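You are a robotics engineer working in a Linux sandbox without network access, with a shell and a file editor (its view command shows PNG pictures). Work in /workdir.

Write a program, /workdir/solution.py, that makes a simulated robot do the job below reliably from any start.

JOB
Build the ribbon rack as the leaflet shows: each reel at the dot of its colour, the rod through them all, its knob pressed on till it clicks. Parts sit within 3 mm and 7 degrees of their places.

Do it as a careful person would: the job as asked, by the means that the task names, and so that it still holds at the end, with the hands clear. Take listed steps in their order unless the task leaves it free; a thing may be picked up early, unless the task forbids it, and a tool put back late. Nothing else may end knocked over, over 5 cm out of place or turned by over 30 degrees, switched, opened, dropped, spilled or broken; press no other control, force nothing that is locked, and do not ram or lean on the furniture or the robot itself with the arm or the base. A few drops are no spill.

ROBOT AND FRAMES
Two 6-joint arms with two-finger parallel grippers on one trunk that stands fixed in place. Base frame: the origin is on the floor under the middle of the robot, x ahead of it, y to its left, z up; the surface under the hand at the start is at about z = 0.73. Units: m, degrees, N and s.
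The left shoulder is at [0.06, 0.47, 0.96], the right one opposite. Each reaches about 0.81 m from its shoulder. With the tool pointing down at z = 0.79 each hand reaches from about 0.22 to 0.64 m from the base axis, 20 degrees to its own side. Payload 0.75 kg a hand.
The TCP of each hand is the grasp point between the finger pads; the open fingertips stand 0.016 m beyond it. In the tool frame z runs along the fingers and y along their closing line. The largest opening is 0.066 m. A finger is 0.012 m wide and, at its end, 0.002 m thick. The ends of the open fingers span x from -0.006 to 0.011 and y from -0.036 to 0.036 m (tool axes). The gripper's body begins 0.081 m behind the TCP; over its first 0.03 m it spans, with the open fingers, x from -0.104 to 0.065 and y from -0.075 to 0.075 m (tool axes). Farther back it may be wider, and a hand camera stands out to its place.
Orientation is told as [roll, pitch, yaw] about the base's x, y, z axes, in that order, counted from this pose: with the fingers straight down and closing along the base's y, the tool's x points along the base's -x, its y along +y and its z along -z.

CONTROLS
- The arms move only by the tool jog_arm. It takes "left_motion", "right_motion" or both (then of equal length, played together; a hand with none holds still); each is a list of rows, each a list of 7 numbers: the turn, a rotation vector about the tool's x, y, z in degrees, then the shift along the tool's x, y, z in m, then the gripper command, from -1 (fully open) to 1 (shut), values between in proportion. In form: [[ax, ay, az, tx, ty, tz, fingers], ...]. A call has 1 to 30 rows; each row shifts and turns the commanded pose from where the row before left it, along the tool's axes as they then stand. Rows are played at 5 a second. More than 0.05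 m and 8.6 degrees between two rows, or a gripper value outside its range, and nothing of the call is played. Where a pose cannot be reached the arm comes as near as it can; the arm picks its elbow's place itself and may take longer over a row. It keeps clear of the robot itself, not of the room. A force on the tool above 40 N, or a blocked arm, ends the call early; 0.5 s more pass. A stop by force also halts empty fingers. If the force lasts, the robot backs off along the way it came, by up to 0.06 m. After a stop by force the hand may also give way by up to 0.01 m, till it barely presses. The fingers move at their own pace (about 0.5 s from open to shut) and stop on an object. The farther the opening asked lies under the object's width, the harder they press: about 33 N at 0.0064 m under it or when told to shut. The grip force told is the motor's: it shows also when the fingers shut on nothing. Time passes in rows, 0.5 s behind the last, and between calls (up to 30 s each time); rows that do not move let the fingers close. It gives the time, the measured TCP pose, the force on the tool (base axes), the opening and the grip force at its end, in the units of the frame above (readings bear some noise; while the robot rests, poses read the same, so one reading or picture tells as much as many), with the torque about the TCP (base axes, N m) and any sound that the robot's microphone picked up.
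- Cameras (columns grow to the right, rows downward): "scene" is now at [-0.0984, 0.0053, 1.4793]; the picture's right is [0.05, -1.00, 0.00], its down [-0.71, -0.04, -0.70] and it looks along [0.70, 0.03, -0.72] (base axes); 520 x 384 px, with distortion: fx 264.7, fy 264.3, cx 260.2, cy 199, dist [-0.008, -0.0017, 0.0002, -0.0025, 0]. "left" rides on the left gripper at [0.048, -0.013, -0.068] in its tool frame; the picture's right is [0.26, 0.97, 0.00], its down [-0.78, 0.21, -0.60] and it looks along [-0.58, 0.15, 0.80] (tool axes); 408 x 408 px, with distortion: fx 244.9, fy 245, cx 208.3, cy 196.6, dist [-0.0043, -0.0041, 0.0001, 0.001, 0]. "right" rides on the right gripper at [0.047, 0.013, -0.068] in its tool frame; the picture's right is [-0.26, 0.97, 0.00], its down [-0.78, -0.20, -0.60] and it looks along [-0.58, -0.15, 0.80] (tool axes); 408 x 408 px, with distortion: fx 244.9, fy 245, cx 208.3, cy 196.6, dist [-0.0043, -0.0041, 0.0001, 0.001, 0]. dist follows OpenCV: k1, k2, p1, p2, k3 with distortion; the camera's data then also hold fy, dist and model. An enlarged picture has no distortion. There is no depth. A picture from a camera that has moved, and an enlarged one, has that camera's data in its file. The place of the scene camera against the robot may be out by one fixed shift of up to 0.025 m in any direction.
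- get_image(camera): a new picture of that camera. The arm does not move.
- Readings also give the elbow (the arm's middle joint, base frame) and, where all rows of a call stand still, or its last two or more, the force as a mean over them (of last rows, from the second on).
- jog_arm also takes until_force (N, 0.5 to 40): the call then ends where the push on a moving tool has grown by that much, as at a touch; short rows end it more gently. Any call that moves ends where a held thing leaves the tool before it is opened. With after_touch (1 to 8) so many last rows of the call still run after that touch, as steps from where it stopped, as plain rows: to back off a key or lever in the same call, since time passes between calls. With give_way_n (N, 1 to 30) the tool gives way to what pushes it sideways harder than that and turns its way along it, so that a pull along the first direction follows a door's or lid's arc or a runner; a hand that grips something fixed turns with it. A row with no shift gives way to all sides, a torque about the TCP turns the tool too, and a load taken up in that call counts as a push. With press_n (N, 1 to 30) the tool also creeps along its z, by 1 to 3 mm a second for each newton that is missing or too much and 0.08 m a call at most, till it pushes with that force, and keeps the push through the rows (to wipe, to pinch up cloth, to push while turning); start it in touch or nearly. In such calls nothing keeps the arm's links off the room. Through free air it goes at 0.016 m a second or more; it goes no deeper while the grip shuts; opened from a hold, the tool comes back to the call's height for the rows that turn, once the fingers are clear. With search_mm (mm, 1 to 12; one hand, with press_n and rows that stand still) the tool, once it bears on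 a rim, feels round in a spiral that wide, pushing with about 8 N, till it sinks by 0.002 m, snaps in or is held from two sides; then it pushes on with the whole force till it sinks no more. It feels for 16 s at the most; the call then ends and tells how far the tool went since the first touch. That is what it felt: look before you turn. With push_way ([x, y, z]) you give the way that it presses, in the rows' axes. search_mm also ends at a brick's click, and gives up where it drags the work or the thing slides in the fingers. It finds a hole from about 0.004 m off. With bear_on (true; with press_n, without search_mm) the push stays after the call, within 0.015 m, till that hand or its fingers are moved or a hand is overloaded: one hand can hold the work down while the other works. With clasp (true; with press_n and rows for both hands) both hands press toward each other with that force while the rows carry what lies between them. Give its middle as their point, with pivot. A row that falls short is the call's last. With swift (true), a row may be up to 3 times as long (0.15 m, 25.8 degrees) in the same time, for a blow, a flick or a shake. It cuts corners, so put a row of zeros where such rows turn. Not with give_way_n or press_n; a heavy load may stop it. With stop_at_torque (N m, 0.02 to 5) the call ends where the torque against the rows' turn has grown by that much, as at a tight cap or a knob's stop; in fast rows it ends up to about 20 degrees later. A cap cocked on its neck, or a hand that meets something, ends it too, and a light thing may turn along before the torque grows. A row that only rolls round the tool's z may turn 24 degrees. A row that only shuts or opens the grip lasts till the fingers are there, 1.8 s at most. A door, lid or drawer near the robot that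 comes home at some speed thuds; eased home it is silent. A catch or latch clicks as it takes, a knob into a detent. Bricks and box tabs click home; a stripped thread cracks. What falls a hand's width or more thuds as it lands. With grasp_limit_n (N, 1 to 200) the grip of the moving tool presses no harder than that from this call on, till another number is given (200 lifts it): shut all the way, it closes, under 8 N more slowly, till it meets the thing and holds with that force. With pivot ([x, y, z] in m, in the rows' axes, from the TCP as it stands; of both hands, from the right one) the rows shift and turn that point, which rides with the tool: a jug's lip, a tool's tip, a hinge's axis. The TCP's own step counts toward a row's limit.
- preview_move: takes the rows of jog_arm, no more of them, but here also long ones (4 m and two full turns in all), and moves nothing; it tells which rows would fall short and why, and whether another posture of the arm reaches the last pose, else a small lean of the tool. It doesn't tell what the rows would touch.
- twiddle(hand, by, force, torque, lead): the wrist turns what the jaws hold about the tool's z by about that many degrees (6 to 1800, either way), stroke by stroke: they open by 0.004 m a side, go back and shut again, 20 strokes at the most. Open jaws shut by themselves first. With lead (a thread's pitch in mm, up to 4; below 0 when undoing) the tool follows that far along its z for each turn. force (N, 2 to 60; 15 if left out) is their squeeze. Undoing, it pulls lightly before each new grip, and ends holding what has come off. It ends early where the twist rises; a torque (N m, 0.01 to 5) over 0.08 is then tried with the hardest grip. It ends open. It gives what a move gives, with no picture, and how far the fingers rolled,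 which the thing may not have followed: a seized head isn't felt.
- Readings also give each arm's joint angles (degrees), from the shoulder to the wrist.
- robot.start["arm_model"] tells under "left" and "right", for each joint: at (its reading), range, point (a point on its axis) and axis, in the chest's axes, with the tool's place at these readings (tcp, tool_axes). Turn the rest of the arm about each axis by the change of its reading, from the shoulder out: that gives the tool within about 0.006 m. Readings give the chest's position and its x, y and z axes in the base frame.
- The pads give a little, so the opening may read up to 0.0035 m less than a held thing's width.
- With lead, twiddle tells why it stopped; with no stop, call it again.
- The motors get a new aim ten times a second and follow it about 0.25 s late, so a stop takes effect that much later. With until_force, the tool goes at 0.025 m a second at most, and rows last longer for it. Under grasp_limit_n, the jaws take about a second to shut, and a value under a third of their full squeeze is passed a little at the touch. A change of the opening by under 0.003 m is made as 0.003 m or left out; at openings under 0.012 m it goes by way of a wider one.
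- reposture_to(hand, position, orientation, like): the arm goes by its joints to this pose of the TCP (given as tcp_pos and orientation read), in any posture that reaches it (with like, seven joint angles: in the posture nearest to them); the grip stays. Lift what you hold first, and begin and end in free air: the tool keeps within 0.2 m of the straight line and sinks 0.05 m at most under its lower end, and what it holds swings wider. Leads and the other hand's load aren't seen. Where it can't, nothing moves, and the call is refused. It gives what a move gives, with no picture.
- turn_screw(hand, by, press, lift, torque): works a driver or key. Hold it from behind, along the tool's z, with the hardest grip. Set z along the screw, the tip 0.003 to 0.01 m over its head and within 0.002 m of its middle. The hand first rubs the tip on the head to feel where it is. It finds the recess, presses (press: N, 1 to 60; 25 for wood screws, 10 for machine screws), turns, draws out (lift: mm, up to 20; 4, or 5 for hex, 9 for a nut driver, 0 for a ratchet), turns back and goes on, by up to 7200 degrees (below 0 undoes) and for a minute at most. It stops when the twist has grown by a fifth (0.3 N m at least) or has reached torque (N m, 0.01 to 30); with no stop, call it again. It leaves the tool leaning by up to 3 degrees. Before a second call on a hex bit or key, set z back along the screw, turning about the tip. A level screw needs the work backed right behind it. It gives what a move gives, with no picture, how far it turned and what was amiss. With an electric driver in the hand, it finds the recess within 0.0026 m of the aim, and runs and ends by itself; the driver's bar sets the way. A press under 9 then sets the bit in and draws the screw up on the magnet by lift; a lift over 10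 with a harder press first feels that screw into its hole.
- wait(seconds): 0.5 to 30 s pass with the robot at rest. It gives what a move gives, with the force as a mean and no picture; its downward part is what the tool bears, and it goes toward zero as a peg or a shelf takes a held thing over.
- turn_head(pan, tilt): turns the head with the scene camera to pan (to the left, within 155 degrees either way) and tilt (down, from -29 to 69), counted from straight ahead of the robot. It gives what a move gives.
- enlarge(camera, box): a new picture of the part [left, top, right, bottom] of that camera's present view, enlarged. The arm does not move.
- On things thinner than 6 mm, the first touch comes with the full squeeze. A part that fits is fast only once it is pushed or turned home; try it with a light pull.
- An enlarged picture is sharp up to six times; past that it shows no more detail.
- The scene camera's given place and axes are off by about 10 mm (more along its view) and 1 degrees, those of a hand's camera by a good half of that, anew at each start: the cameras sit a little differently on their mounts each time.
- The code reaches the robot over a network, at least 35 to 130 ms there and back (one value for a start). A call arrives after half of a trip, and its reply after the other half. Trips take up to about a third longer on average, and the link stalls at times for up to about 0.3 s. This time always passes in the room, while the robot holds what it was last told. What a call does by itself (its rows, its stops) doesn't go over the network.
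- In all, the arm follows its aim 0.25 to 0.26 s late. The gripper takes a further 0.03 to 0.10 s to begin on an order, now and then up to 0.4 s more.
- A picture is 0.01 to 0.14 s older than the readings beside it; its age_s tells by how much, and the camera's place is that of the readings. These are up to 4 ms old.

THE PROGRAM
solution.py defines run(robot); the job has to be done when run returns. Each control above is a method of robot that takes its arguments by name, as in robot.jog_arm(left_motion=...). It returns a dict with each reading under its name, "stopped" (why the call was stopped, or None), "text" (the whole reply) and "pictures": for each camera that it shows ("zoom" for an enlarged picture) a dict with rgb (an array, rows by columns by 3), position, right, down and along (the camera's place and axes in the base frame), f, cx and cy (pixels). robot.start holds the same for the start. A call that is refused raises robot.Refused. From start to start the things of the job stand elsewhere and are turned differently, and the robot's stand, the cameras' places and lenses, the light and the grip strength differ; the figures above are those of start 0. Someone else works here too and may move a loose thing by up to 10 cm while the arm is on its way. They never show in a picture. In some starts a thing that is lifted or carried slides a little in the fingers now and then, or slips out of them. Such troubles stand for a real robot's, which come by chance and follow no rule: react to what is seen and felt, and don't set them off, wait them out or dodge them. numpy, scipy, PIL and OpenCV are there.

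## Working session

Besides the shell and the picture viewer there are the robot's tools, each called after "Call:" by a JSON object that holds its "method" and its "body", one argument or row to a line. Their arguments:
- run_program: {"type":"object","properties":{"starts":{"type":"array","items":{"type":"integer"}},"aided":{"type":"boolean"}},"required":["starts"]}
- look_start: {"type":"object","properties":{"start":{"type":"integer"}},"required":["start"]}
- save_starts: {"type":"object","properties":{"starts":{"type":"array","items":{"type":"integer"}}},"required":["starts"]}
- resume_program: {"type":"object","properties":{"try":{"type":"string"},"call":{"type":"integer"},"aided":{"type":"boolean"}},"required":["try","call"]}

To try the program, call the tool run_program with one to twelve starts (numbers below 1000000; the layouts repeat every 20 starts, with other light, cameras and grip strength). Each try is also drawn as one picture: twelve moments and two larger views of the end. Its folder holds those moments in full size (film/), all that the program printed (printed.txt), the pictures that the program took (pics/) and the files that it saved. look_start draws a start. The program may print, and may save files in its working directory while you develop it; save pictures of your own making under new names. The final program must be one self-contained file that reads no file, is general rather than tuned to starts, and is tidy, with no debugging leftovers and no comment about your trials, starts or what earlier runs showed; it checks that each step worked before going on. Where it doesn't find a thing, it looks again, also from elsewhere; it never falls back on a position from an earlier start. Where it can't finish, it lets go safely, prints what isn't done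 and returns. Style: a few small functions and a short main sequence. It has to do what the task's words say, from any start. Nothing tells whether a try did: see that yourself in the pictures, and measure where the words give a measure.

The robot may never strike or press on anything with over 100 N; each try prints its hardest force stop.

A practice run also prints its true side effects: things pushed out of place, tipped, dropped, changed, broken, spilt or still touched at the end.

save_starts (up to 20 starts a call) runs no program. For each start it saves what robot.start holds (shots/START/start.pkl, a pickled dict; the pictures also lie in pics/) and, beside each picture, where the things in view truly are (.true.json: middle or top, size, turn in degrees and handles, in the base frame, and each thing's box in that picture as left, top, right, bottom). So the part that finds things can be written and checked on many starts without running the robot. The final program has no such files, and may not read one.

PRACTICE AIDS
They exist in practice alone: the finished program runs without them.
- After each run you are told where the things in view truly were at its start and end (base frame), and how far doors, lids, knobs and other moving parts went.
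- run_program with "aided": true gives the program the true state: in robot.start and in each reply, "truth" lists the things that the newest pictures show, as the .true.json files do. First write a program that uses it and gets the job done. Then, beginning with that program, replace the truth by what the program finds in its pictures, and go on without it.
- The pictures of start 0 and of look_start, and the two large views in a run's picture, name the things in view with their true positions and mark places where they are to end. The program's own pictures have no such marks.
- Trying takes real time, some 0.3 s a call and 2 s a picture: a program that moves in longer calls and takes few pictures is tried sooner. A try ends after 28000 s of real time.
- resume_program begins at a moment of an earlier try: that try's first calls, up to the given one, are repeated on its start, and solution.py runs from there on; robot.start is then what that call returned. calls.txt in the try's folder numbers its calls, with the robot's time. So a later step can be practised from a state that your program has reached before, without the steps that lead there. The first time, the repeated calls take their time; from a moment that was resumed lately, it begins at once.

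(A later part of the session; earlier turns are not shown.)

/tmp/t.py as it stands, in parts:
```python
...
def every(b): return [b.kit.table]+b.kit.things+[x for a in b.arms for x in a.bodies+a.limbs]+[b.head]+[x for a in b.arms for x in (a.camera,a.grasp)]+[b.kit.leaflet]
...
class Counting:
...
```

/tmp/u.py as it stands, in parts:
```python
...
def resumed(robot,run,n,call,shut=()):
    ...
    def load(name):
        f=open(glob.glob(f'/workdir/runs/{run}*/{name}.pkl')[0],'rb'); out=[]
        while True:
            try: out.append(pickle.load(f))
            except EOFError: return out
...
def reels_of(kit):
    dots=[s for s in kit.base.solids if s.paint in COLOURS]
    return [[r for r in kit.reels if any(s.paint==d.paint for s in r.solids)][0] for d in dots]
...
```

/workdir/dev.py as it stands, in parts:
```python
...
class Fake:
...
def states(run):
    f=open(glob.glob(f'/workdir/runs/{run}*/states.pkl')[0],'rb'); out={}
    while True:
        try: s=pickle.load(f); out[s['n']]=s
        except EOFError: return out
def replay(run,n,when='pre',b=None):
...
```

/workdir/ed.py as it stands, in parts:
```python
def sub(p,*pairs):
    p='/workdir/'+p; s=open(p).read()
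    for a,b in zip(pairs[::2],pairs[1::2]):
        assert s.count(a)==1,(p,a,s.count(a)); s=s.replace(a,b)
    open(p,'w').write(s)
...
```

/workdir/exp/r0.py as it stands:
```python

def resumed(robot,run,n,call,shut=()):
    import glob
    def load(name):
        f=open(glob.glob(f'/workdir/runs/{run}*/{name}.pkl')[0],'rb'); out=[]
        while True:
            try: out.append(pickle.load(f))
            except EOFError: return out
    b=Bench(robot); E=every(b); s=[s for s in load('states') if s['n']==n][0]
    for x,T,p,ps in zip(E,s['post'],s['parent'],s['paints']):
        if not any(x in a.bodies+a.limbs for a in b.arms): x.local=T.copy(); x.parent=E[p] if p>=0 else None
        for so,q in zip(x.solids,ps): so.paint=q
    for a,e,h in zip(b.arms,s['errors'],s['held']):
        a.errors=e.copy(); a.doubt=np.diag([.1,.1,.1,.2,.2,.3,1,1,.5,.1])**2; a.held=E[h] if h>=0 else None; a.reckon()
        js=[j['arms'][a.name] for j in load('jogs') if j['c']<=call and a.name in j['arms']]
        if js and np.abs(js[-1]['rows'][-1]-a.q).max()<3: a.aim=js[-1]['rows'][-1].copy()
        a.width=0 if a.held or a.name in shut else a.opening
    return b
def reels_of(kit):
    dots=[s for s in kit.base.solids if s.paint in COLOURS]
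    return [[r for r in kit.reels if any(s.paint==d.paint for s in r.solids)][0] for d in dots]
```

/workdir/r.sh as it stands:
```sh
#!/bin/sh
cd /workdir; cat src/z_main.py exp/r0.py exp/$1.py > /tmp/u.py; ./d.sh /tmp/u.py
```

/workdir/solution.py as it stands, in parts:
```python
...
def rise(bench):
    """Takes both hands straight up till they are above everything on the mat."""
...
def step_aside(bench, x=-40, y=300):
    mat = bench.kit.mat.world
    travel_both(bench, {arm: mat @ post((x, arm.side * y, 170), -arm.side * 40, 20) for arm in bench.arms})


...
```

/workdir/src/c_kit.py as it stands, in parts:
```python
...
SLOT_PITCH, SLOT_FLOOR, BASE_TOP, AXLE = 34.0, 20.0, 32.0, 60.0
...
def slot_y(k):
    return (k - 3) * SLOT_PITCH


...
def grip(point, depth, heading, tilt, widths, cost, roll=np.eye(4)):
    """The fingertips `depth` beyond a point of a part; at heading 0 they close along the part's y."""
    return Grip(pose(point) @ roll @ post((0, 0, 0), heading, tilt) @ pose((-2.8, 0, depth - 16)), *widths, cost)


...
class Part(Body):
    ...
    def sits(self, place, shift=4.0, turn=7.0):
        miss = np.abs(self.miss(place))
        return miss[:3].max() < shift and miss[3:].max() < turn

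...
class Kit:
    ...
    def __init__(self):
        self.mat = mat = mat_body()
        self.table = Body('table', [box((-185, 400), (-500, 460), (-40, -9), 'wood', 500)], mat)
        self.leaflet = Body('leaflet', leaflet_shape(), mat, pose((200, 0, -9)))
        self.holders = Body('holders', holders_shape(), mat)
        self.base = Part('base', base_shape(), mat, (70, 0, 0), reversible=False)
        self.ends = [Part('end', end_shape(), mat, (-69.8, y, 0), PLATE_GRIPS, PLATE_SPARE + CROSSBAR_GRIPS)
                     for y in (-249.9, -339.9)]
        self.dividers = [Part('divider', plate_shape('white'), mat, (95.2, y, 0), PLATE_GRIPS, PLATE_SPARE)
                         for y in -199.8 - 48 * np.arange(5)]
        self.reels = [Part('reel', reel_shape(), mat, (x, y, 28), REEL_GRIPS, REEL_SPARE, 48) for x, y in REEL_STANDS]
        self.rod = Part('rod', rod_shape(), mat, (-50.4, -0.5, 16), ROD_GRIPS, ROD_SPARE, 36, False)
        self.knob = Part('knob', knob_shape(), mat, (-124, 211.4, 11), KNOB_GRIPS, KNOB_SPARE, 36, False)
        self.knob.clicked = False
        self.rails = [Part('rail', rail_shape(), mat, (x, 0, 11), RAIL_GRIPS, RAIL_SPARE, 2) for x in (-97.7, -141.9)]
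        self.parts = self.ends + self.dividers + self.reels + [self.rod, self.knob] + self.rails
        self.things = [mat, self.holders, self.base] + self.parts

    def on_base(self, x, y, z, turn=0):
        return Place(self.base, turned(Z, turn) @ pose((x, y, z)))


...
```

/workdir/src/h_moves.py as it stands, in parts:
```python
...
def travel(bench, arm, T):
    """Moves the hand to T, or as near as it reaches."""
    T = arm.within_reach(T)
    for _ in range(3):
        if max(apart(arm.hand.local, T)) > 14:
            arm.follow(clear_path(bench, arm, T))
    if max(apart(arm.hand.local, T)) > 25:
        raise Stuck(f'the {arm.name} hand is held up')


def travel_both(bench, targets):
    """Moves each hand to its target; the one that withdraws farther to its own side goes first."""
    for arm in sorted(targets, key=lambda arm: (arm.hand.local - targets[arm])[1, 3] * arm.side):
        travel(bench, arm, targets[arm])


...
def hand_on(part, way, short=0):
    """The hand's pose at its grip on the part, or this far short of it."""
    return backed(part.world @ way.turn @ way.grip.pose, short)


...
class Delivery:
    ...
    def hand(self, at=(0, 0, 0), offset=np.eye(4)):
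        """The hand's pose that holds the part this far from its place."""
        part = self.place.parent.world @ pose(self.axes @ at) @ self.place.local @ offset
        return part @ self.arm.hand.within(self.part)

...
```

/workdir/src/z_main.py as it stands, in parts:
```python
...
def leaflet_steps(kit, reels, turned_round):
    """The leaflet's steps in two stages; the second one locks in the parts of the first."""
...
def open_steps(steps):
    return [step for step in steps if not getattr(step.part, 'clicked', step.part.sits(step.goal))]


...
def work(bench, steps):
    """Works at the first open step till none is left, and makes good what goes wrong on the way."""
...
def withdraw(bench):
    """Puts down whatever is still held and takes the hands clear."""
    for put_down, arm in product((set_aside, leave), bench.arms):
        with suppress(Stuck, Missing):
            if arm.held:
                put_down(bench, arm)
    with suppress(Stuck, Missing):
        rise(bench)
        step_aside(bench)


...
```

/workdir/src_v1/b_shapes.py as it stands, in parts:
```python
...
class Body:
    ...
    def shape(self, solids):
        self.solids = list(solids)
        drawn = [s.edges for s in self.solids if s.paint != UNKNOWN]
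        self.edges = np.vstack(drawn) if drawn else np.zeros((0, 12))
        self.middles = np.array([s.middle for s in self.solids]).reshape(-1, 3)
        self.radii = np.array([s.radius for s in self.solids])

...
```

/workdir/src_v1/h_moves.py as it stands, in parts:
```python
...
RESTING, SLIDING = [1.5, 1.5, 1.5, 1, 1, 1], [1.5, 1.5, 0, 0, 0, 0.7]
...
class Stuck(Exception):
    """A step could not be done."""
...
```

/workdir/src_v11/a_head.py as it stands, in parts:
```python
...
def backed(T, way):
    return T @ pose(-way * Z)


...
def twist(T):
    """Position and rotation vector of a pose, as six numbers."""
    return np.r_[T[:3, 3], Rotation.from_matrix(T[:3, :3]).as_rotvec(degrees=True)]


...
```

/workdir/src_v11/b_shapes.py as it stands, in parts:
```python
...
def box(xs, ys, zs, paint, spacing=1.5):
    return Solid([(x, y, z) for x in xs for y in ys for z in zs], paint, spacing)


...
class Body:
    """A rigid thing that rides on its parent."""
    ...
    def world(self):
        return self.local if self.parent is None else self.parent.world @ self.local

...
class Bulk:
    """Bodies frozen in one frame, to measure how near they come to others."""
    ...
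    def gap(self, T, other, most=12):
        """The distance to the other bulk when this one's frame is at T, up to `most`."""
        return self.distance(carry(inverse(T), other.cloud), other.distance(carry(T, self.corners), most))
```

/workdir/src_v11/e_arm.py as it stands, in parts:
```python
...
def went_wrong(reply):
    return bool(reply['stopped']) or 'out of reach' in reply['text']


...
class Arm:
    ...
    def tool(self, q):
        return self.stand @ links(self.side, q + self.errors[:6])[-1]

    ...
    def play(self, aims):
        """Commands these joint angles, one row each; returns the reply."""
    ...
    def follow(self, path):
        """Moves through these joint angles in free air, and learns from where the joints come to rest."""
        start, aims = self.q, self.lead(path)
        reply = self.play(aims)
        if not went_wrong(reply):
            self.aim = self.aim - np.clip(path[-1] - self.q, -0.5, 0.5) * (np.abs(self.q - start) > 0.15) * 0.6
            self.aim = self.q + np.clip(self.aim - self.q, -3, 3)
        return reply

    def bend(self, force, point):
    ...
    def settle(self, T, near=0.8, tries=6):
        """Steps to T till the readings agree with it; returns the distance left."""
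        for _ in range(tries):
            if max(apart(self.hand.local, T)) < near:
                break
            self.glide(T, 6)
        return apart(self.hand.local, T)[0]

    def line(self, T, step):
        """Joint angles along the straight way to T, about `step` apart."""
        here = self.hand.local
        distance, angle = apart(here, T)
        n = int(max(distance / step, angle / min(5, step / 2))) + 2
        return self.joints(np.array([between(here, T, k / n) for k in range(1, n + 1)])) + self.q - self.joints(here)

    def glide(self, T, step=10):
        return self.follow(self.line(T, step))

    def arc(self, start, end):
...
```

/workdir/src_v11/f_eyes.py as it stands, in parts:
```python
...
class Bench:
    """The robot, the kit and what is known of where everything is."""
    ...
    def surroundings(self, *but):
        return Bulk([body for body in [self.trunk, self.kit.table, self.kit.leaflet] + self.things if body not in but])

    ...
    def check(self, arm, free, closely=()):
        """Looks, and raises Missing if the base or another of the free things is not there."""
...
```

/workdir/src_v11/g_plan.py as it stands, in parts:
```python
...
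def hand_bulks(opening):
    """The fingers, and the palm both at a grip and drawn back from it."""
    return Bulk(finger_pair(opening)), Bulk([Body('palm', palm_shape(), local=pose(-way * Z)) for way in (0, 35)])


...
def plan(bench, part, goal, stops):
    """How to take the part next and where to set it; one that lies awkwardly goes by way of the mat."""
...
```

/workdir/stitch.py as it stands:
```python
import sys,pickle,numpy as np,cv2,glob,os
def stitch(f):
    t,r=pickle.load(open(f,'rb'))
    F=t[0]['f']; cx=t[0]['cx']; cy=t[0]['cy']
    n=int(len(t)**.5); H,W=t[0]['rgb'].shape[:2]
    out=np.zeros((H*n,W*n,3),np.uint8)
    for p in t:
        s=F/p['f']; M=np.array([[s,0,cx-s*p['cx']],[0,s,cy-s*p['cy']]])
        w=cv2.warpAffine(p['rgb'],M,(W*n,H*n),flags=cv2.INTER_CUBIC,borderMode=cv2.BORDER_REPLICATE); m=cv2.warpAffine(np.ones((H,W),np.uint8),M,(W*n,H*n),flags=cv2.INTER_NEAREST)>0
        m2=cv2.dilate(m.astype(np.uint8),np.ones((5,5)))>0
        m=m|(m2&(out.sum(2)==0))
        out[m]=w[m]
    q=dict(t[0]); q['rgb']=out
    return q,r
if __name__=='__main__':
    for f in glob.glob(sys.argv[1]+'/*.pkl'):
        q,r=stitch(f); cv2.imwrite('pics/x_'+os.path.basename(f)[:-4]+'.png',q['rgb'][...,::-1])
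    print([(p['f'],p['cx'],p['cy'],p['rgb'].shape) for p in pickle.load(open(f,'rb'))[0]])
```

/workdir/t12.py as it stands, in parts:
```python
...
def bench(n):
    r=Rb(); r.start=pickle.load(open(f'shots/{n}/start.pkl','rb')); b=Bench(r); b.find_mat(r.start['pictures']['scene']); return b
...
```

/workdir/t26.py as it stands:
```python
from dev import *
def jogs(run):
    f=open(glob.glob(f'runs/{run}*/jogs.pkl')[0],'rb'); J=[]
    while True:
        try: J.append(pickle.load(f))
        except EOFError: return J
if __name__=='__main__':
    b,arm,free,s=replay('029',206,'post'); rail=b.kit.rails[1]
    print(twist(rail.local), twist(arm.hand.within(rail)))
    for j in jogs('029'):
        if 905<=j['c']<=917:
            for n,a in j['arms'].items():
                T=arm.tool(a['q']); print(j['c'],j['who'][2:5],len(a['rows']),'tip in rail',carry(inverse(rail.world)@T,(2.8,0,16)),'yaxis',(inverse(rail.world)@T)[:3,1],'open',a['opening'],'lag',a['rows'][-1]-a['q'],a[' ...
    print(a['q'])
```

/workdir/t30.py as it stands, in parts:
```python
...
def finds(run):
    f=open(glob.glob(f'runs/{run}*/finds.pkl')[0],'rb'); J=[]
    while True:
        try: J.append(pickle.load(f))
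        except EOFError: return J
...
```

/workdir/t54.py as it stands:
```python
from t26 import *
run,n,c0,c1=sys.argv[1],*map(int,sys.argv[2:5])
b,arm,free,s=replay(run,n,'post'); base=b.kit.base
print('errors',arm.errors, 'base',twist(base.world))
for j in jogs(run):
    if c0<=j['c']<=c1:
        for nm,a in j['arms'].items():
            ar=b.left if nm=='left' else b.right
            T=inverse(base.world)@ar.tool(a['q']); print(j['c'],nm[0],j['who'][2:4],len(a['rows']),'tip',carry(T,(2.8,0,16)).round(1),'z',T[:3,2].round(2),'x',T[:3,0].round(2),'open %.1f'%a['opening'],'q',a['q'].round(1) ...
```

```bash
cd /workdir; cp -r src src_v12; cat ed.py | head -20; cat dev.py | head -70; sed -n 156,162p runs/066_start516/log.txt | cut -c1-200; python3 t54.py 066_start516 108 488 495 | cut -c1-260
```

```text
def sub(p,*pairs):
    p='/workdir/'+p; s=open(p).read()
    for a,b in zip(pairs[::2],pairs[1::2]):
        assert s.count(a)==1,(p,a,s.count(a)); s=s.replace(a,b)
    open(p,'w').write(s)
def swap(p,start,end,new):
    p='/workdir/'+p; s=open(p).read(); i=s.index(start); j=s.index(end,i+1) if end else len(s)
    open(p,'w').write(s[:i]+new+s[j:])
import sys,pickle,glob,os
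for f in sorted(glob.glob('/workdir/src/[a-z]_*.py')): exec(compile(open(f).read(),f,'exec'))
from stitch import stitch
DBG=[]
def campose(p):
    T=np.eye(4); R=np.c_[p['right'],p['down'],p['along']]; u,_,v=np.linalg.svd(R); T[:3,:3]=u@v; T[:3,3]=np.array(p['position'])*1000; return T
def overlay(m,sc=1,found=True):
    im=cv2.resize(m.view.rgb.astype(np.uint8),None,fx=sc,fy=sc,interpolation=cv2.INTER_CUBIC)
    px=m.view.project(m.in_camera())
    ok=(m.weight>0.1)&(np.abs(m.misses())<1.2) if hasattr(m,'found') else np.ones(len(px),bool)
    for p,g in zip(px,ok):
        cv2.circle(im,tuple(np.round(((p+0.5)*sc-0.5)*16).astype(int)),14,(0,255,0) if g else (255,0,255),-1,cv2.LINE_AA,4)
    return im
def save(name,ims,cols=2):
    h=max(i.shape[0] for i in ims); w=max(i.shape[1] for i in ims); rows=(len(ims)+cols-1)//cols
    M=np.zeros((h*rows,w*cols,3),np.uint8)
    for k,i in enumerate(ims): M[(k//cols)*h:(k//cols)*h+i.shape[0],(k%cols)*w:(k%cols)*w+i.shape[1]]=i
    cv2.imwrite(name,M[...,::-1])
np.set_printoptions(precision=2,suppress=True,linewidth=170)
def plot(series,w=520,h=170,title=''):
    """series: list of (x,y,colour,line)"""
    im=np.full((h,w,3),255,np.uint8)
    xs=np.concatenate([np.asarray(s[0],float) for s in series]); ys=np.concatenate([np.asarray(s[1],float) for s in series])
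    x0,x1,y0,y1=np.nanmin(xs),np.nanmax(xs),np.nanmin(ys),np.nanmax(ys)
    P=lambda x,y:(int(45+(x-x0)/(x1-x0+1e-9)*(w-55)),int(h-18-(y-y0)/(y1-y0+1e-9)*(h-28)))
    if y0<0<y1: cv2.line(im,P(x0,0),P(x1,0),(200,200,200))
    if x0<0<x1: cv2.line(im,P(0,y0),P(0,y1),(200,200,200))
    for x,y,c,l in series:
        p=[P(a,b) for a,b in zip(x,y) if np.isfinite(b)]
        if l: cv2.polylines(im,[np.array(p)],False,c,1,cv2.LINE_AA)
        else:
            for q in p: cv2.circle(im,q,2,c,-1)
    for t,q in (('%.2f'%y1,(0,12)),('%.2f'%y0,(0,h-18)),('%.1f'%x0,(45,h-3)),('%.1f'%x1,(w-45,h-3)),(title,(w//2,12))): cv2.putText(im,t,q,0,0.38,(0,0,0))
    cv2.rectangle(im,(0,0),(w-1,h-1),(180,180,180)); return im
import json,re
def loadpic(f):
    j=json.load(open(f[:-4]+'.json')); j['rgb']=cv2.imread(f)[...,::-1].copy(); return j
class Fake:
    def __init__(s,n=0): s.start=pickle.load(open('/workdir/shots/%d/start.pkl'%n,'rb'))
    def enlarge(s,camera,box):
        p=s.start['pictures'][camera]; v=View(p,None); k=408/(box[2]-box[0])
        rgb=cv2.resize(v.rgb[box[1]:box[3],box[0]:box[2]],(408,408),interpolation=cv2.INTER_CUBIC).clip(0,255)
        return dict(pictures=dict(zoom=dict(rgb=rgb,f=v.f*k,cx=(p['cx']-box[0]+0.5)*k-0.5,cy=(p['cy']-box[1]+0.5)*k-0.5)))
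    def wait(s,**k): return s.start
    def get_image(s,camera): return s.start
def every(b): return [b.kit.table]+b.kit.things+[x for a in b.arms for x in a.bodies+a.limbs]+[b.head]+[x for a in b.arms for x in (a.camera,a.grasp)]+[b.kit.leaflet]
OLD='unknown mat wood slot white brown steel black hole dot red pink yellow green blue purple'.split()
@cache
def states(run):
    f=open(glob.glob(f'/workdir/runs/{run}*/states.pkl')[0],'rb'); out={}
    while True:
        try: s=pickle.load(f); out[s['n']]=s
        except EOFError: return out
def replay(run,n,when='pre',b=None):
    s=states(run)[n]; b=b or Bench(Fake()); E=every(b); old=len(E)-1>len(s['pre'])
    if old: E.remove(b.kit.holders)
    else:
        b.lost=[E[k] for k in s['lost']]
        for a,e in zip(b.arms,s['errors']): a.errors=e.copy()
    for x,T,p,ps in zip(E,s[when],s['parent'],s['paints']):
        x.local=T.copy(); x.parent=E[p] if p>=0 else None
        if len(ps)==len(x.solids) and x.name!='knob':
            for so,q in zip(x.solids,ps): so.paint=PAINT_NAMES.index(OLD[q]) if old else q
    for a,h in zip(b.arms,s['held']): a.held=E[h] if h>=0 else None
    fs=sorted(glob.glob(glob.glob(f'/workdir/runs/{run}*')[0]+'/pics/*.png'),key=lambda f:int(re.findall(r'\d+',os.path.basename(f))[0]))
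    first=[k for k,f in enumerate(fs[:8]) if 'left' in f and 'right' in fs[k+1] and 'scene' in fs[k+2]][0]
    cams={c.name:c for c in (b.head,b.left.camera,b.right.camera)}
    b.views=[View(loadpic(fs[first+s['pic']+k]),cams[c]) for k,c in enumerate(s['cams'])]
    return b,(b.left if s['arm']=='left' else b.right),{E[k]:v for k,v in s['free'].items()},s
plan c485 799s reel cost 5.0 left tilt 32 across 54 at [-0.0 -1.9  8.3] -> base [  0.0 -17.0  60.0   0.0   0.0   0.0]
  s109 c489 approach r 0.85 | hand 0.6/0.3 | base 0.4/0.0 (0.93 162)
  s110 c490 approach l 0.97 | hand 1.5/0.2 | reel 0.2/0.2 (1.00 198) | base 0.3/0.2 (0.97 66)
   TEXT 491 stopped in row 5 (left hand): the force on the tool passed its limit at 50 N (the readings are from after the stop); the commanded pose is now the measured one
  s111 c492 straddle l 0.97 | hand 0.2/0.1 | reel 0.1/0.1 (1.00 194) | base 0.2/0.0 (0.88 57)
   TEXT 493 stopped in row 5 (left hand): the force on the tool passed its limit at 46 N (the readings are from after the stop); the commanded pose is now the measured one
   TEXT 494 stopped in row 5 (left hand): the force on the tool passed its limit at 48 N (the readings are from after the stop); the commanded pose is now the measured oneTraceback (most recent call last):
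  File "/workdir/t54.py", line 3, in <module>
    b,arm,free,s=replay(run,n,'post'); base=b.kit.base
                 ~~~~~~^^^^^^^^^^^^^^
  File "/workdir/dev.py", line 55, in replay
    s=states(run)[n]; b=b or Bench(Fake()); E=every(b); old=len(E)-1>len(s['pre'])
      ~~~~~~~~~~~^^^
KeyError: 108
```

```bash
cd /workdir; python3 - <<'E'
from ed import *
sub('src/c_kit.py',"""        self.table = Body('table', [box((-185, 400), (-500, 460), (-40, -9), 'wood', 500)], mat)
""","""        self.table = Body('table', [box((-185, 400), (-500, 460), (-40, -9), 'wood', 500),
                                    box((-185, 600), (-900, 900), (-90, -9.5), 'unknown', 500)], mat)
""")
sub('src/e_arm.py',"""        reply = self.play(aims)
        if not went_wrong(reply):
""","""        reply = self.play(aims)
        if 'passed its limit' in str(reply['stopped']):
            raise Stuck(f'the {self.name} hand met something')
        if not went_wrong(reply):
""","""            self.aim = self.q + np.clip(self.aim - self.q, -3, 3)
        return reply
""","""            self.aim = self.q + np.clip(self.aim - self.q, -3, 3)
""","""        return self.follow(self.line(T, step))
""","""        self.follow(self.line(T, step))
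""")
sub('src/h_moves.py',"""    for _ in range(3):
        arm.glide(hand_on(part, way, 28), 10)
        bench.check(arm, {part: RESTING, bench.kit.base: SLIDING})
        arm.settle(hand_on(part, way, 26), 1.5)
        arm.glide(hand_on(part, way, 12), 6)
        arm.settle(hand_on(part, way, 11), 2.2, 2)
        arm.glide(hand_on(part, way), 6)
        if arm.settle(hand_on(part, way), 1.2, 3) < 3.5:
            return True
    arm.setbacks.append(hand_on(part, way))
    arm.glide(hand_on(part, way, 32), 6)
""","""    with suppress(Stuck):
        for _ in range(3):
            arm.glide(hand_on(part, way, 28), 10)
            bench.check(arm, {part: RESTING, bench.kit.base: SLIDING})
            arm.settle(hand_on(part, way, 26), 1.5)
            arm.glide(hand_on(part, way, 12), 6)
            arm.settle(hand_on(part, way, 11), 2.2, 2)
            arm.glide(hand_on(part, way), 6)
            if arm.settle(hand_on(part, way), 1.2, 3) < 3.5:
                return True
    arm.setbacks.append(hand_on(part, way))
    arm.glide(backed(arm.hand.local, 32), 6)
""")
E
grep -n "= .*\.glide(\|= .*\.follow(\|return .*glide(\|return .*follow(\|went_wrong(.*glide" src/*.py; grep -n "table" src/*.py; grep -h "passed its limit" runs/066_start516/calls.txt | head -3; grep -n "stopped" runs/066_start516/calls.txt | head -3
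cat > t77.py <<'E'
from dev import *
for n in (107,116,125):
    b,arm,free,s=replay('066_start516',n,'post'); kit=b.kit
    part=b.lost.pop(); 
    f=open(glob.glob('runs/066_start516/finds.pkl')[0],'rb'); F=[]
    while True:
        try: F.append(pickle.load(f))
        except EOFError: break
    part.local=[x for x in F if x['n']==n+1][0]['local']
    bays=[kit.on_base(0, slot_y(k + 0.5), AXLE) for k in range(6)]
    others=[p for p in kit.parts if p is not part]
    stops=[st for st in bays if not any(p.sits(st,8,180) for p in others)]
    for _ in range(4):
        w=plan(b,part,bays[2],stops); H=hand_on(part,w)
        print(n,'%.1f'%w.cost,w.arm.name,'across',w.grip.across,'z axis',H[:3,2],'y axis',H[:3,1],'palm gap',[x.gap(H,b.surroundings(part),40) for x in hand_bulks(w.grip.opening)],w.place.parent.name,twist(w.place.local), 'axis',part.world[:3,1])
        part.parent,part.local=w.place.parent,w.place.local
        if part.sits(bays[2]): break
E
python3 t77.py
```

```text
src/c_kit.py:169:        self.table = Body('table', [box((-185, 400), (-500, 460), (-40, -9), 'wood', 500),
src/f_eyes.py:27:        return [self.kit.table, self.kit.leaflet] + self.things + arms
src/f_eyes.py:30:        return Bulk([body for body in [self.trunk, self.kit.table, self.kit.leaflet] + self.things if body not in but])
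src/f_eyes.py:35:        bodies, laid_out = [self.trunk, kit.table] + kit.things, [kit.mat, kit.holders] + kit.parts
src/f_eyes.py:146:    """How far these points, at each of these poses in the mat's frame, would lie under the mat or the table."""
107 5.6 left across 54 z axis [ 0.25  0.67 -0.7 ] y axis [-0.96  0.28 -0.07] palm gap [np.float64(6.396767422069615), np.float64(10.259169894282678)] base [  0. -17.  60.   0.   0.   0.] axis [ 0.01 -0.22 -0.97]
116 5.6 left across 54 z axis [ 0.3   0.66 -0.69] y axis [-0.94  0.33 -0.08] palm gap [np.float64(5.985464764982453), np.float64(10.60803602566159)] base [  0. -17.  60.   0.   0.   0.] axis [ 0.01 -0.22 -0.97]
125 5.6 left across 54 z axis [ 0.3   0.66 -0.69] y axis [-0.94  0.34 -0.08] palm gap [np.float64(5.9524350478135375), np.float64(10.61137010648099)] base [  0. -17.  60.   0.   0.   0.] axis [-0.01  0.22  0.97]
```

```bash
cd /workdir; python3 t53.py; cat t57.py | head -40; tail -5 t57.out; tail -3 t69.out
```

```text
0 mat [475.  -1.   0.]:  endR11L5 endR6 divR11L5 divR11L5 divR7 divR6 divR5 reeL10R5 reeL6 reeL5 reeL4 reeL4 reeL3 rodR3 knoL4 raiL8 raiR5 16s
1 mat [412. -11.   0.]:  endR8L4 endR5 divR8L4 divR5 divR5 divR5 divR4 reeL6 reeL5 reeL3 reeL3 reeL3 reeL3 rodR7mL3 knoL14mL8m(T16)R3(T16) raiL6 raiR4 86s
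2 mat [410.  -9.   1.]:  endR8L3 endR5 divR8L3 divR5 divR5 divR5 divR4 reeL6 reeL4 reeL3 reeL3 reeL3 reeL2 rodR3 knoL5 raiL6 raiR4 16s
3 mat [ 466. -116.   -0.]:  endR7 endR5 divR5 divR4 divR4 divR4 divR4 reeL10R3 reeL12R4 reeL9R4 reeL10R4 reeL7 reeL6 rodR11mL5 knoL9mR3 raiR5 raiR4 53s
4 mat [401.  -9.  -0.]:  endR8L3 endR5 divR7L3 divR5 divR5 divR5 divR4 reeL6 reeL4 reeL3 reeL3 reeL3 reeL2 rodR3 knoL5 raiL6 raiR4(T19) 9s
5 mat [432. -21.   2.]:  endR9L3 endR5 divR9L3 divR5 divR5 divR4 divR4 reeL7R4 reeL5 reeL4 reeL3 reeL3 reeL3 rodR3 knoL5 raiR7 raiR4 11s
6 mat [430. -55.  -0.]:  endR9L4 endR5 divR5 divR5 divR4 divR4 divR4 reeL7R4 reeL7R4 reeL5 reeL4 reeL4 reeL3 rodR3 knoL5 raiR6 raiR4 12s
7 mat [414. -49.   0.]:  endR9L4 endR5 divR5 divR5 divR4 divR4 divR4 reeL7R3 reeL7 reeL4 reeL4 reeL3 reeL3 rodR3 knoL5 raiR5 raiR4 10s
8 mat [465.  -4.   0.]:  endR10L5 endR5 divR10L5 divR10L5 divR6 divR6 divR5 reeL8 reeL6 reeL5 reeL4 reeL4 reeL3 rodR3 knoL4 raiL7 raiR5 9s
9 mat [470.  63.   1.]:  endR10L5 endR5 divR10L5 divR10L5 divR11L5 divR11L5 divR7 reeL5 reeL4 reeL3 reeL3 reeL3 reeL2 rodR4 knoL4 raiL6 raiL4 7s
10 mat [413. -14.   0.]:  endR8L4 endR5 divR8L4 divR5 divR5 divR5 divR4 reeL6 reeL5 reeL3 reeL3 reeL3 reeL3 rodR3 knoL5 raiL6 raiR4 8s
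11 mat [ 464. -112.   -2.]:  endR8 endR5 divR5 divR4 divR4 divR4 divR4 reeL10R4 reeR6 reeL10R4 reeL9 reeL7 reeL5 rodR3 knoL5 raiR6 raiR4 9s
12 mat [414.  22.  -0.]:  endR8L4 endR4 divR8L4 divR8L4 divR6 divR5 divR5 reeL5 reeL4 reeL3 reeL3 reeL3 reeL2 rodR3 knoL5 raiL6 raiL4 8s
13 mat [475. -40.   1.]:  endR11L5 endR5 divR11L5 divR6 divR6 divR5 divR4 reeL10R5 reeL10R6 reeL6 reeL5 reeL4 reeL3 rodR3 knoL4 raiR7 raiR4 11s
14 mat [429. -49.   0.]:  endR9L4 endR5 divR5 divR5 divR5 divR4 divR4 reeL7R4 reeL7 reeL5 reeL4 reeL4 reeL3 rodR3 knoL5 raiR6 raiR4 10s
15 mat [470. -54.   0.]:  endR12L6 endR5 divR7 divR6 divR5 divR4 divR4 reeL9R5 reeL9R5 reeL7 reeL5 reeL5 reeL4 rodR3 knoL4 raiR7 raiR4 11s
16 mat [408. -50.   1.]:  endR8L4 endR5 divR5 divR5 divR4 divR4 divR4 reeL7R3 reeL6 reeL4 reeL4 reeL3 reeL3 rodR3 knoL5 raiR5 raiR4 10s
17 mat [442.  55.   1.]:  endR9L4 endR5 divR9L4 divR9L4 divR9L4 divR6 divR6 reeL4 reeL3 reeL3 reeL3 reeL3 reeL2 rodR3 knoL5 raiL6 raiL4 7s
18 mat [417.  -2.  -0.]:  endR8L3 endR5 divR8L3 divR6 divR5 divR5 divR4 reeL6 reeL4 reeL3 reeL3 reeL3 reeL2 rodR3 knoL5 raiL6 raiR4 7s
19 mat [476.  57.   0.]:  endR10L5 endR5 divR11L5 divR11L5 divR11L5 divR12L6 divR7 reeL5 reeL5 reeL3 reeL3 reeL3 reeL3 rodL7mL3 knoL11mR5 raiL7 raiL5 17s
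"""plans for drops.pkl"""
from t56 import *
import time
def setup(d):
    b,steps,step=scene(d['n'],d['idx']); part=step.part; kit=b.kit
    part.parent,part.local=kit.mat,d['local']
    if (np.abs(carry(part.within(kit.base), part.middle)[:2]) < (62, 125)).all(): part.ride_on(kit.base)
    return b,steps,step
def test(d):
    b,steps,step=setup(d); part=step.part; kit=b.kit; t=time.time(); R=part.within(kit.base)
    legs='%d n%d #%d %s at %s up %s: '%(d['seed'],d['n'],d['idx'],part.name,carry(R,part.middle).round(0),R[2,:3].round(1))
    for _ in range(6):
        if part.sits(step.goal): break
        stops=[p for p in step.stops if not any(q.sits(p,8,180) for q in kit.parts if q is not part)]
        try: w=plan(b,part,step.goal,stops)
        except Stuck: legs+='XXXX'; break
        legs+='%.0f%s a%d>%s | '%(w.cost,w.arm.name[0],w.grip.across,w.place.parent.name[0])
        part.parent,part.local=w.place.parent,w.place.local
    return legs+'%.0fs'%(time.time()-t)
if __name__=='__main__':
    D=pickle.load(open('drops.pkl','rb'))
    if len(sys.argv)>1: D=[D[int(a)] for a in sys.argv[1:]]
    with Pool(2) as p:
        for o in p.imap(test,D): print(o.replace('. ',' ').replace('.]',']'),flush=True)
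95 n8 #8 reel at [ -1 -59  90] up [-0.2  0.6  0.7]: 4r a54>b | 1s
96 n16 #7 reel at [ -78 -109   41] up [ 0.7  0.6 -0.4]: 3r a54>b | 1s
97 n2 #11 reel at [-48  48  60] up [ 0.1 -0   1 ]: 4l a54>b | 1s
98 n6 #15 rail at [123  -3  -4] up [-0.2 -0   1 ]: XXXX7s
99 n19 #8 reel at [ 57 -63  60] up [-0.1 -0   1 ]: 12l a24>m | 4l a54>b | 10s
175 n14 #9 reel at [ 17 168] down [0 0 1] yaw 105: 5l a54>b | 1s
176 n4 #14 knob at [-93 158] down [0 0 1] yaw 123: 5l a22>b | 0s
177 n13 #7 reel at [107 179] down [0 1 0] yaw -92: 13l a54>m | 6r a54>b | 21s
```

```bash
cd /workdir; python3 - <<'E'
from ed import *
sub('src/z_main.py',"""    with suppress(Stuck, Missing):
        rise(bench)
        step_aside(bench)
""","""    for clear in rise, step_aside:
        with suppress(Stuck, Missing):
            clear(bench)
""")
E
cat > exp/r14.py <<'E'
def run(robot):
    b=resumed(Counting(robot),'066_start516',107,485); kit=b.kit
    if NARROW: kit.table=Body('table',[box((-185, 400), (-500, 460), (-40, -9), 'wood', 500)],kit.mat)
    steps=leaflet_steps(kit,reels_of(kit),False)[0][:10]
    print([ (s.part.name) for s in open_steps(steps)])
    b.lost.append(open_steps(steps)[0].part)
    try: work(b,steps)
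    except Stuck as e: print('stuck',e)
    withdraw(b)
NARROW=False
E
sed -i 's/resumed(Counting(robot)/resumed(robot/' exp/r14.py; cat d.sh; ./r.sh r14; python3 -c "import ast;ast.parse(open('solution.py').read())"
```

```text
#!/bin/sh
cd /workdir; cat ${1:-src/z_main.py} exp/debug.py > /tmp/t.py; ./build.sh /tmp/t.py
```

Call:
{"method": "resume_program", "body": {
  "try": "066_start516",
  "call": 485
}}

```text
start 516: the program ran to its end; ended at 732 s after 78 calls; force stops 0; side effects: none; picture: runs/067_start516/film.png
truly, at the start (base frame, m): ribbon rack base middle [0.478, -0.038, 0.759], turned -89.0 degrees; rack end middle [0.358, -0.29, 0.766], turned -89.0 degrees; rack end middle [0.36, -0.38, 0.766], turned -89.0 degrees; rack divider middle [0.522, -0.237, 0.766], turned -89.0 degrees; rack divider middle [0.523, -0.285, 0.766], turned -89.0 degrees; rack divider middle [0.524, -0.333, 0.766], turned -89.0 degrees; rack divider middle [0.525, -0.381, 0.766], turned -89.0 degrees; rack divider middle [0.526, -0.429, 0.766], turned -89.0 degrees; ribbon reel middle [0.376, 0.265, 0.767], turned 1.0 degrees; ribbon reel middle [0.503, 0.193, 0.767], turned 1.0 degrees; ribbon reel middle [0.375, 0.34, 0.767], turned 1.0 degrees; ribbon reel middle [0.5, 0.343, 0.767], turned 1.0 degrees; ribbon reel middle [0.378, 0.19, 0.767], turned 1.0 degrees; ribbon reel middle [0.501, 0.268, 0.767], turned 1.0 degrees; reel rod middle [0.372, -0.041, 0.755], turned -179.0 degrees; guide rail middle [0.325, -0.041, 0.75], turned -89.0 degrees
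truly, at the end (base frame, m): ribbon rack base middle [0.478, -0.038, 0.759], turned -89.0 degrees; rack end middle [0.476, 0.064, 0.786], turned 91.0 degrees; rack end middle [0.48, -0.14, 0.786], turned -89.0 degrees; rack divider middle [0.477, 0.03, 0.786], turned -89.0 degrees; rack divider middle [0.477, -0.004, 0.786], turned -89.0 degrees; rack divider middle [0.478, -0.038, 0.786], turned -89.0 degrees; rack divider middle [0.479, -0.072, 0.786], turned -89.0 degrees; rack divider middle [0.479, -0.106, 0.786], turned -89.0 degrees; ribbon reel middle [0.376, 0.265, 0.767], turned 1.0 degrees; ribbon reel middle [0.503, 0.193, 0.767], turned 1.0 degrees; ribbon reel middle [0.375, 0.34, 0.767], turned 1.0 degrees; ribbon reel middle [0.478, -0.054, 0.799], turned 1.0 degrees; ribbon reel middle [0.479, -0.089, 0.799], turned 1.0 degrees; ribbon reel middle [0.479, -0.123, 0.799], turned 1.0 degrees; reel rod middle [0.372, -0.041, 0.755], turned -179.0 degrees; guide rail middle [0.325, -0.041, 0.75], turned -89.0 degrees
['reel']
```

```bash
cd /workdir; sed -i 's/^NARROW=False/NARROW=True/' exp/r14.py; ./r.sh r14; grep -v "^  s" runs/067_start516/log.txt | cut -c1-200
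```

```text
locate_part c13 536s reel mat [ 85.6 399.4  18.0 -65.2  76.5 -95.9] world middle [487.4 366.3 757.0]
plan c13 536s reel cost 5.6 left tilt 32 across 54 at [0.0 6.6 5.3] -> base [  0.0 -17.0  60.0   0.0   0.0   0.0]
!! grasp c17 548s Missing reel
locate_part c30 571s reel mat [ 24.8 404.9  12.1 -67.4 -72.0  72.1] world middle [426.5 370.0 751.1]
plan c30 571s reel cost 6.7 left tilt 32 across 54 at [0.0 6.6 5.3] -> base [  0.0 -17.0  60.0   0.0   0.0   0.0]
grasp c39 587s reel open 54.4 grip err [ 0.1 -0.6  0.7 -0.2  0.1 -0.1]
put c67 632s [('reel', array([-0.3,  0.6, -0.1,  0.0,  0.2,  0.1]))] base [55.2 -0.0  0.0]
inspect c76 643s ok
work c76 643s ok
END c78 646s
```

Call:
{"method": "resume_program", "body": {
  "try": "066_start516",
  "call": 485
}}

```text
start 516: the program ran to its end; ended at 778 s after 101 calls; force stops 2, the hardest at 58 N; side effects: none; picture: runs/068_start516/film.png
truly, at the start (base frame, m): ribbon rack base middle [0.478, -0.038, 0.759], turned -89.0 degrees; rack end middle [0.358, -0.29, 0.766], turned -89.0 degrees; rack end middle [0.36, -0.38, 0.766], turned -89.0 degrees; rack divider middle [0.522, -0.237, 0.766], turned -89.0 degrees; rack divider middle [0.523, -0.285, 0.766], turned -89.0 degrees; rack divider middle [0.524, -0.333, 0.766], turned -89.0 degrees; rack divider middle [0.525, -0.381, 0.766], turned -89.0 degrees; rack divider middle [0.526, -0.429, 0.766], turned -89.0 degrees; ribbon reel middle [0.376, 0.265, 0.767], turned 1.0 degrees; ribbon reel middle [0.503, 0.193, 0.767], turned 1.0 degrees; ribbon reel middle [0.375, 0.34, 0.767], turned 1.0 degrees; ribbon reel middle [0.5, 0.343, 0.767], turned 1.0 degrees; ribbon reel middle [0.378, 0.19, 0.767], turned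 1.0 degrees; ribbon reel middle [0.501, 0.268, 0.767], turned 1.0 degrees; reel rod middle [0.372, -0.041, 0.755], turned -179.0 degrees; guide rail middle [0.325, -0.041, 0.75], turned -89.0 degrees
truly, at the end (base frame, m): ribbon rack base middle [0.478, -0.038, 0.759], turned -89.0 degrees; rack end middle [0.476, 0.064, 0.786], turned 91.0 degrees; rack end middle [0.48, -0.14, 0.786], turned -89.0 degrees; rack divider middle [0.477, 0.03, 0.786], turned -89.0 degrees; rack divider middle [0.477, -0.004, 0.786], turned -89.0 degrees; rack divider middle [0.478, -0.037, 0.786], turned -89.0 degrees; rack divider middle [0.479, -0.072, 0.786], turned -89.0 degrees; rack divider middle [0.479, -0.106, 0.786], turned -89.0 degrees; ribbon reel middle [0.376, 0.265, 0.767], turned 1.0 degrees; ribbon reel middle [0.503, 0.193, 0.767], turned 1.0 degrees; ribbon reel middle [0.375, 0.34, 0.767], turned 1.0 degrees; ribbon reel middle [0.477, -0.056, 0.799], turned -179.0 degrees; ribbon reel middle [0.479, -0.089, 0.799], turned 1.0 degrees; ribbon reel middle [0.479, -0.123, 0.799], turned 1.0 degrees; reel rod middle [0.372, -0.041, 0.755], turned -179.0 degrees; guide rail middle [0.325, -0.041, 0.75], turned -89.0 degrees
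['reel']
```

```bash
cd /workdir; cut -c1-200 runs/067_start516/log.txt | head -22; echo; grep -v "^  s" runs/068_start516/log.txt | cut -c1-200; ls runs/067_start516 | head -40
```

```text
  s001 c5 locate_part r 0.90 | hand 0.7/0.1
  s002 c9 locate_part l 0.87 | hand 0.9/0.2
  s003 c13 locate_part l 0.90 | hand 0.6/0.1
  s004 confirm 536s 0.90 (0.98 746) mat [ 85.6 399.4  18.0 -65.2  76.5 -95.9] [487.4 366.3 757.0]
locate_part c13 536s reel mat [ 85.6 399.4  18.0 -65.2  76.5 -95.9] world middle [487.4 366.3 757.0]
plan c13 536s reel cost 5.6 left tilt 32 across 54 at [0.0 6.6 5.3] -> base [  0.0 -17.0  60.0   0.0   0.0   0.0]
  s005 c16 approach r 0.86 | hand 0.5/0.3 | base 0.4/0.0 (0.95 160)
  s006 c17 approach l 0.15 | hand 0.0/0.0 | reel 0.4/0.0 (0.08 155) | base 0.0/0.0 (0.00 0)
!! grasp c17 548s Missing reel
  s007 c22 locate_part r 0.88 | hand 0.5/0.2
  s008 c26 locate_part l 0.88 | hand 0.6/0.1
  s009 c30 locate_part l 0.89 | hand 0.7/0.1
  s010 confirm 571s 0.88 (0.94 777) mat [ 24.8 404.9  12.1 -67.4 -72.0  72.1] [426.5 370.0 751.1]
locate_part c30 571s reel mat [ 24.8 404.9  12.1 -67.4 -72.0  72.1] world middle [426.5 370.0 751.1]
plan c30 571s reel cost 6.7 left tilt 32 across 54 at [0.0 6.6 5.3] -> base [  0.0 -17.0  60.0   0.0   0.0   0.0]
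  s011 c33 approach r 0.86 | hand 0.3/0.3 | base 0.1/0.0 (0.94 165)
  s012 c34 approach l 0.93 | hand 1.6/0.2 | reel 0.1/0.1 (1.00 206) | base 0.2/0.2 (1.00 19)
  s013 c36 straddle l 0.87 | hand 0.9/0.3 | reel 0.1/0.1 (0.84 101) | base 0.0/0.0 (1.00 3)
grasp c39 587s reel open 54.4 grip err [ 0.1 -0.6  0.7 -0.2  0.1 -0.1]
  s014 c40 take l 0.89 | hand 0.8/0.1 | reel 0.4/0.1 (0.88 125) | base 0.0/0.0 (0.00 0)
  s015 c47 attempt l 0.88 | hand 0.8/0.4 | grasp 0.3/0.7 (0.82 408) | base 0.1/0.0 (0.95 576) miss [ 0.5  3.7 58.0  1.2  0.4  0.1]
  s016 c50 lower_reel l 0.82 | hand 0.4/0.1 | grasp 1.3/0.9 (0.74 372) | base 0.1/0.0 (0.96 426) miss [-0.1  2.6 41.6  1.2  0.9 -0.0]

locate_part c13 18s reel mat [ 85.6 399.4  18.0 -79.1  62.2 -78.1] world middle [487.4 366.3 757.0]
plan c13 18s reel cost 5.0 left tilt 32 across 54 at [-0.0 -1.9  8.3] -> base [  0.0 -17.0  60.0   0.0   0.0   0.0]
   TEXT 19 stopped in row 5 (left hand): the force on the tool passed its limit at 58 N (the readings are from after the stop); the commanded pose is now the measured one
!! grasp c20 34s Missing reel
locate_part c34 59s reel mat [ 85.5 399.4  18.0  55.1 -83.6 -66.6] world middle [487.3 366.3 757.0]
plan c34 60s reel cost 5.3 left tilt 32 across 54 at [-0.0 -1.9  8.3] -> base [  0.0 -17.0  60.0   0.0   0.0   0.0]
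   TEXT 40 stopped in row 4 (left hand): the force on the tool passed its limit at 49 N (the readings are from after the stop); the commanded pose is now the measured one
!! grasp c41 75s Missing reel
locate_part c54 99s reel mat [ 85.5 399.4  18.0  64.0 -65.5 -52.2] world middle [487.3 366.3 757.0]
plan c54 100s reel cost 5.6 left tilt 32 across 54 at [0.0 6.6 5.3] -> base [  0.0 -17.0  60.0   0.0   0.0   0.0]
grasp c63 116s reel open 54.5 grip err [-0.1  0.2 -0.1 -0.1  0.0 -0.1]
put c90 156s [('reel', array([-0.8, -0.9, -0.3,  0.0,  0.1, -0.3]))] base [55.3 -0.0  0.0]
inspect c99 167s ok
work c99 167s ok
END c101 170s
calls.txt
film
film.png
finds.pkl
jogs.pkl
log.txt
pics
printed.txt
s001_locate_part.jpg
s002_locate_part.jpg
s003_locate_part.jpg
s004_confirm.jpg
s005_approach.jpg
s006_approach.jpg
s007_locate_part.jpg
s008_locate_part.jpg
s009_locate_part.jpg
s010_confirm.jpg
s011_approach.jpg
s012_approach.jpg
s013_straddle.jpg
s014_take.jpg
s015_attempt.jpg
s016_lower_reel.jpg
s017_lower_reel.jpg
s018_seated.jpg
s019_put.jpg
s020_inspect.jpg
s021_inspect.jpg
solution.py
states.pkl
```

```bash
cd /workdir; python3 - <<'E'
import cv2,numpy as np
a=[cv2.imread('runs/067_start516/'+f) for f in ('s004_confirm.jpg','s006_approach.jpg')]
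w=max(i.shape[1] for i in a)
cv2.imwrite('pics/v.png',np.vstack([cv2.copyMakeBorder(i,0,0,0,w-i.shape[1],0) for i in a])[::2,::2] if w>1800 else np.vstack([cv2.copyMakeBorder(i,0,0,0,w-i.shape[1],0) for i in a]))
E
```

```text
(no output)
```

View /workdir/pics/v.png

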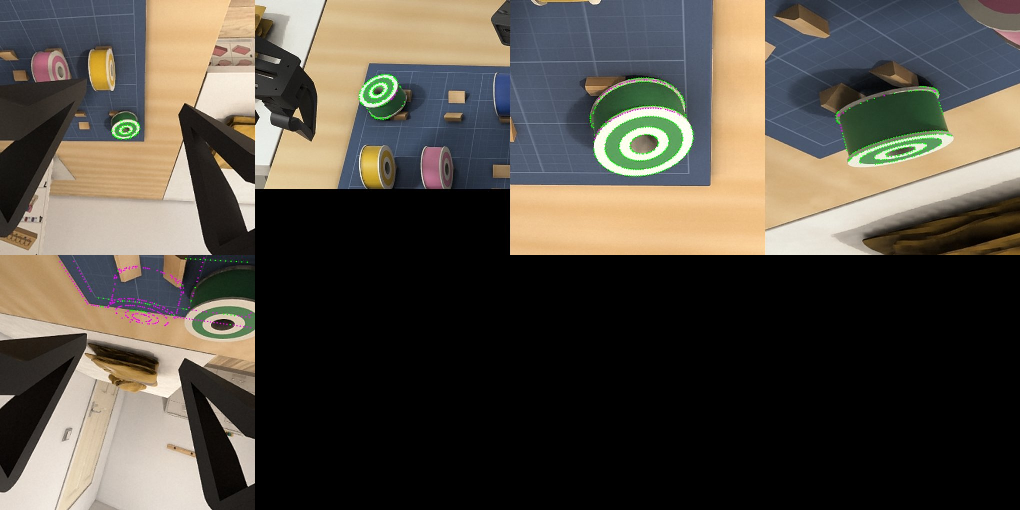

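```bash
cd /workdir; cat > t78.py <<'E'
from t26 import *
s=states('067_start516')[5]; b=Bench(Fake()); E=every(b)
for x,T,p in zip(E,s['post'],s['parent']): x.local=T.copy(); x.parent=E[p] if p>=0 else None
for a,e in zip(b.arms,s['errors']): a.errors=e.copy()
reel=min(b.kit.reels,key=lambda r:np.linalg.norm(r.local[:3,3]-(85,399,18))); print(twist(reel.local))
R=Bulk([reel])
for j in jogs('067_start516'):
    if 13<j['c']<=16:
        for n,a in j['arms'].items():
            arm=b.left if n=='left' else b.right; H=Bulk(arm.bodies,arm.hand.world)
            print(j['c'],n,j['who'][2:5],[int(H.gap(arm.tool(q),R,99)) for q in a['rows']],a['force'])
E
python3 t78.py
```

```text
[ 85.57 399.39  17.98 -65.22  76.46 -95.94]
14 right ['travel', 'travel_both', 'approach'] [99, 99, 99, 99, 99, 99, 99, 99, 99, 99, 99, 99, 99, 99, 99, 99, 99, 99] [2.0, 1.8, -0.2]
15 left ['travel', 'travel_both', 'approach'] [99, 99, 99, 99, 99, 99, 99, 99, 99, 84, 70, 64, 57, 51, 43, 36, 30, 26, 25, 23, 21, 24, 23, 23] [-2.0, 1.1, 0.5]
```

```bash
cd /workdir; ./d.sh
```

```text
(no output)
```

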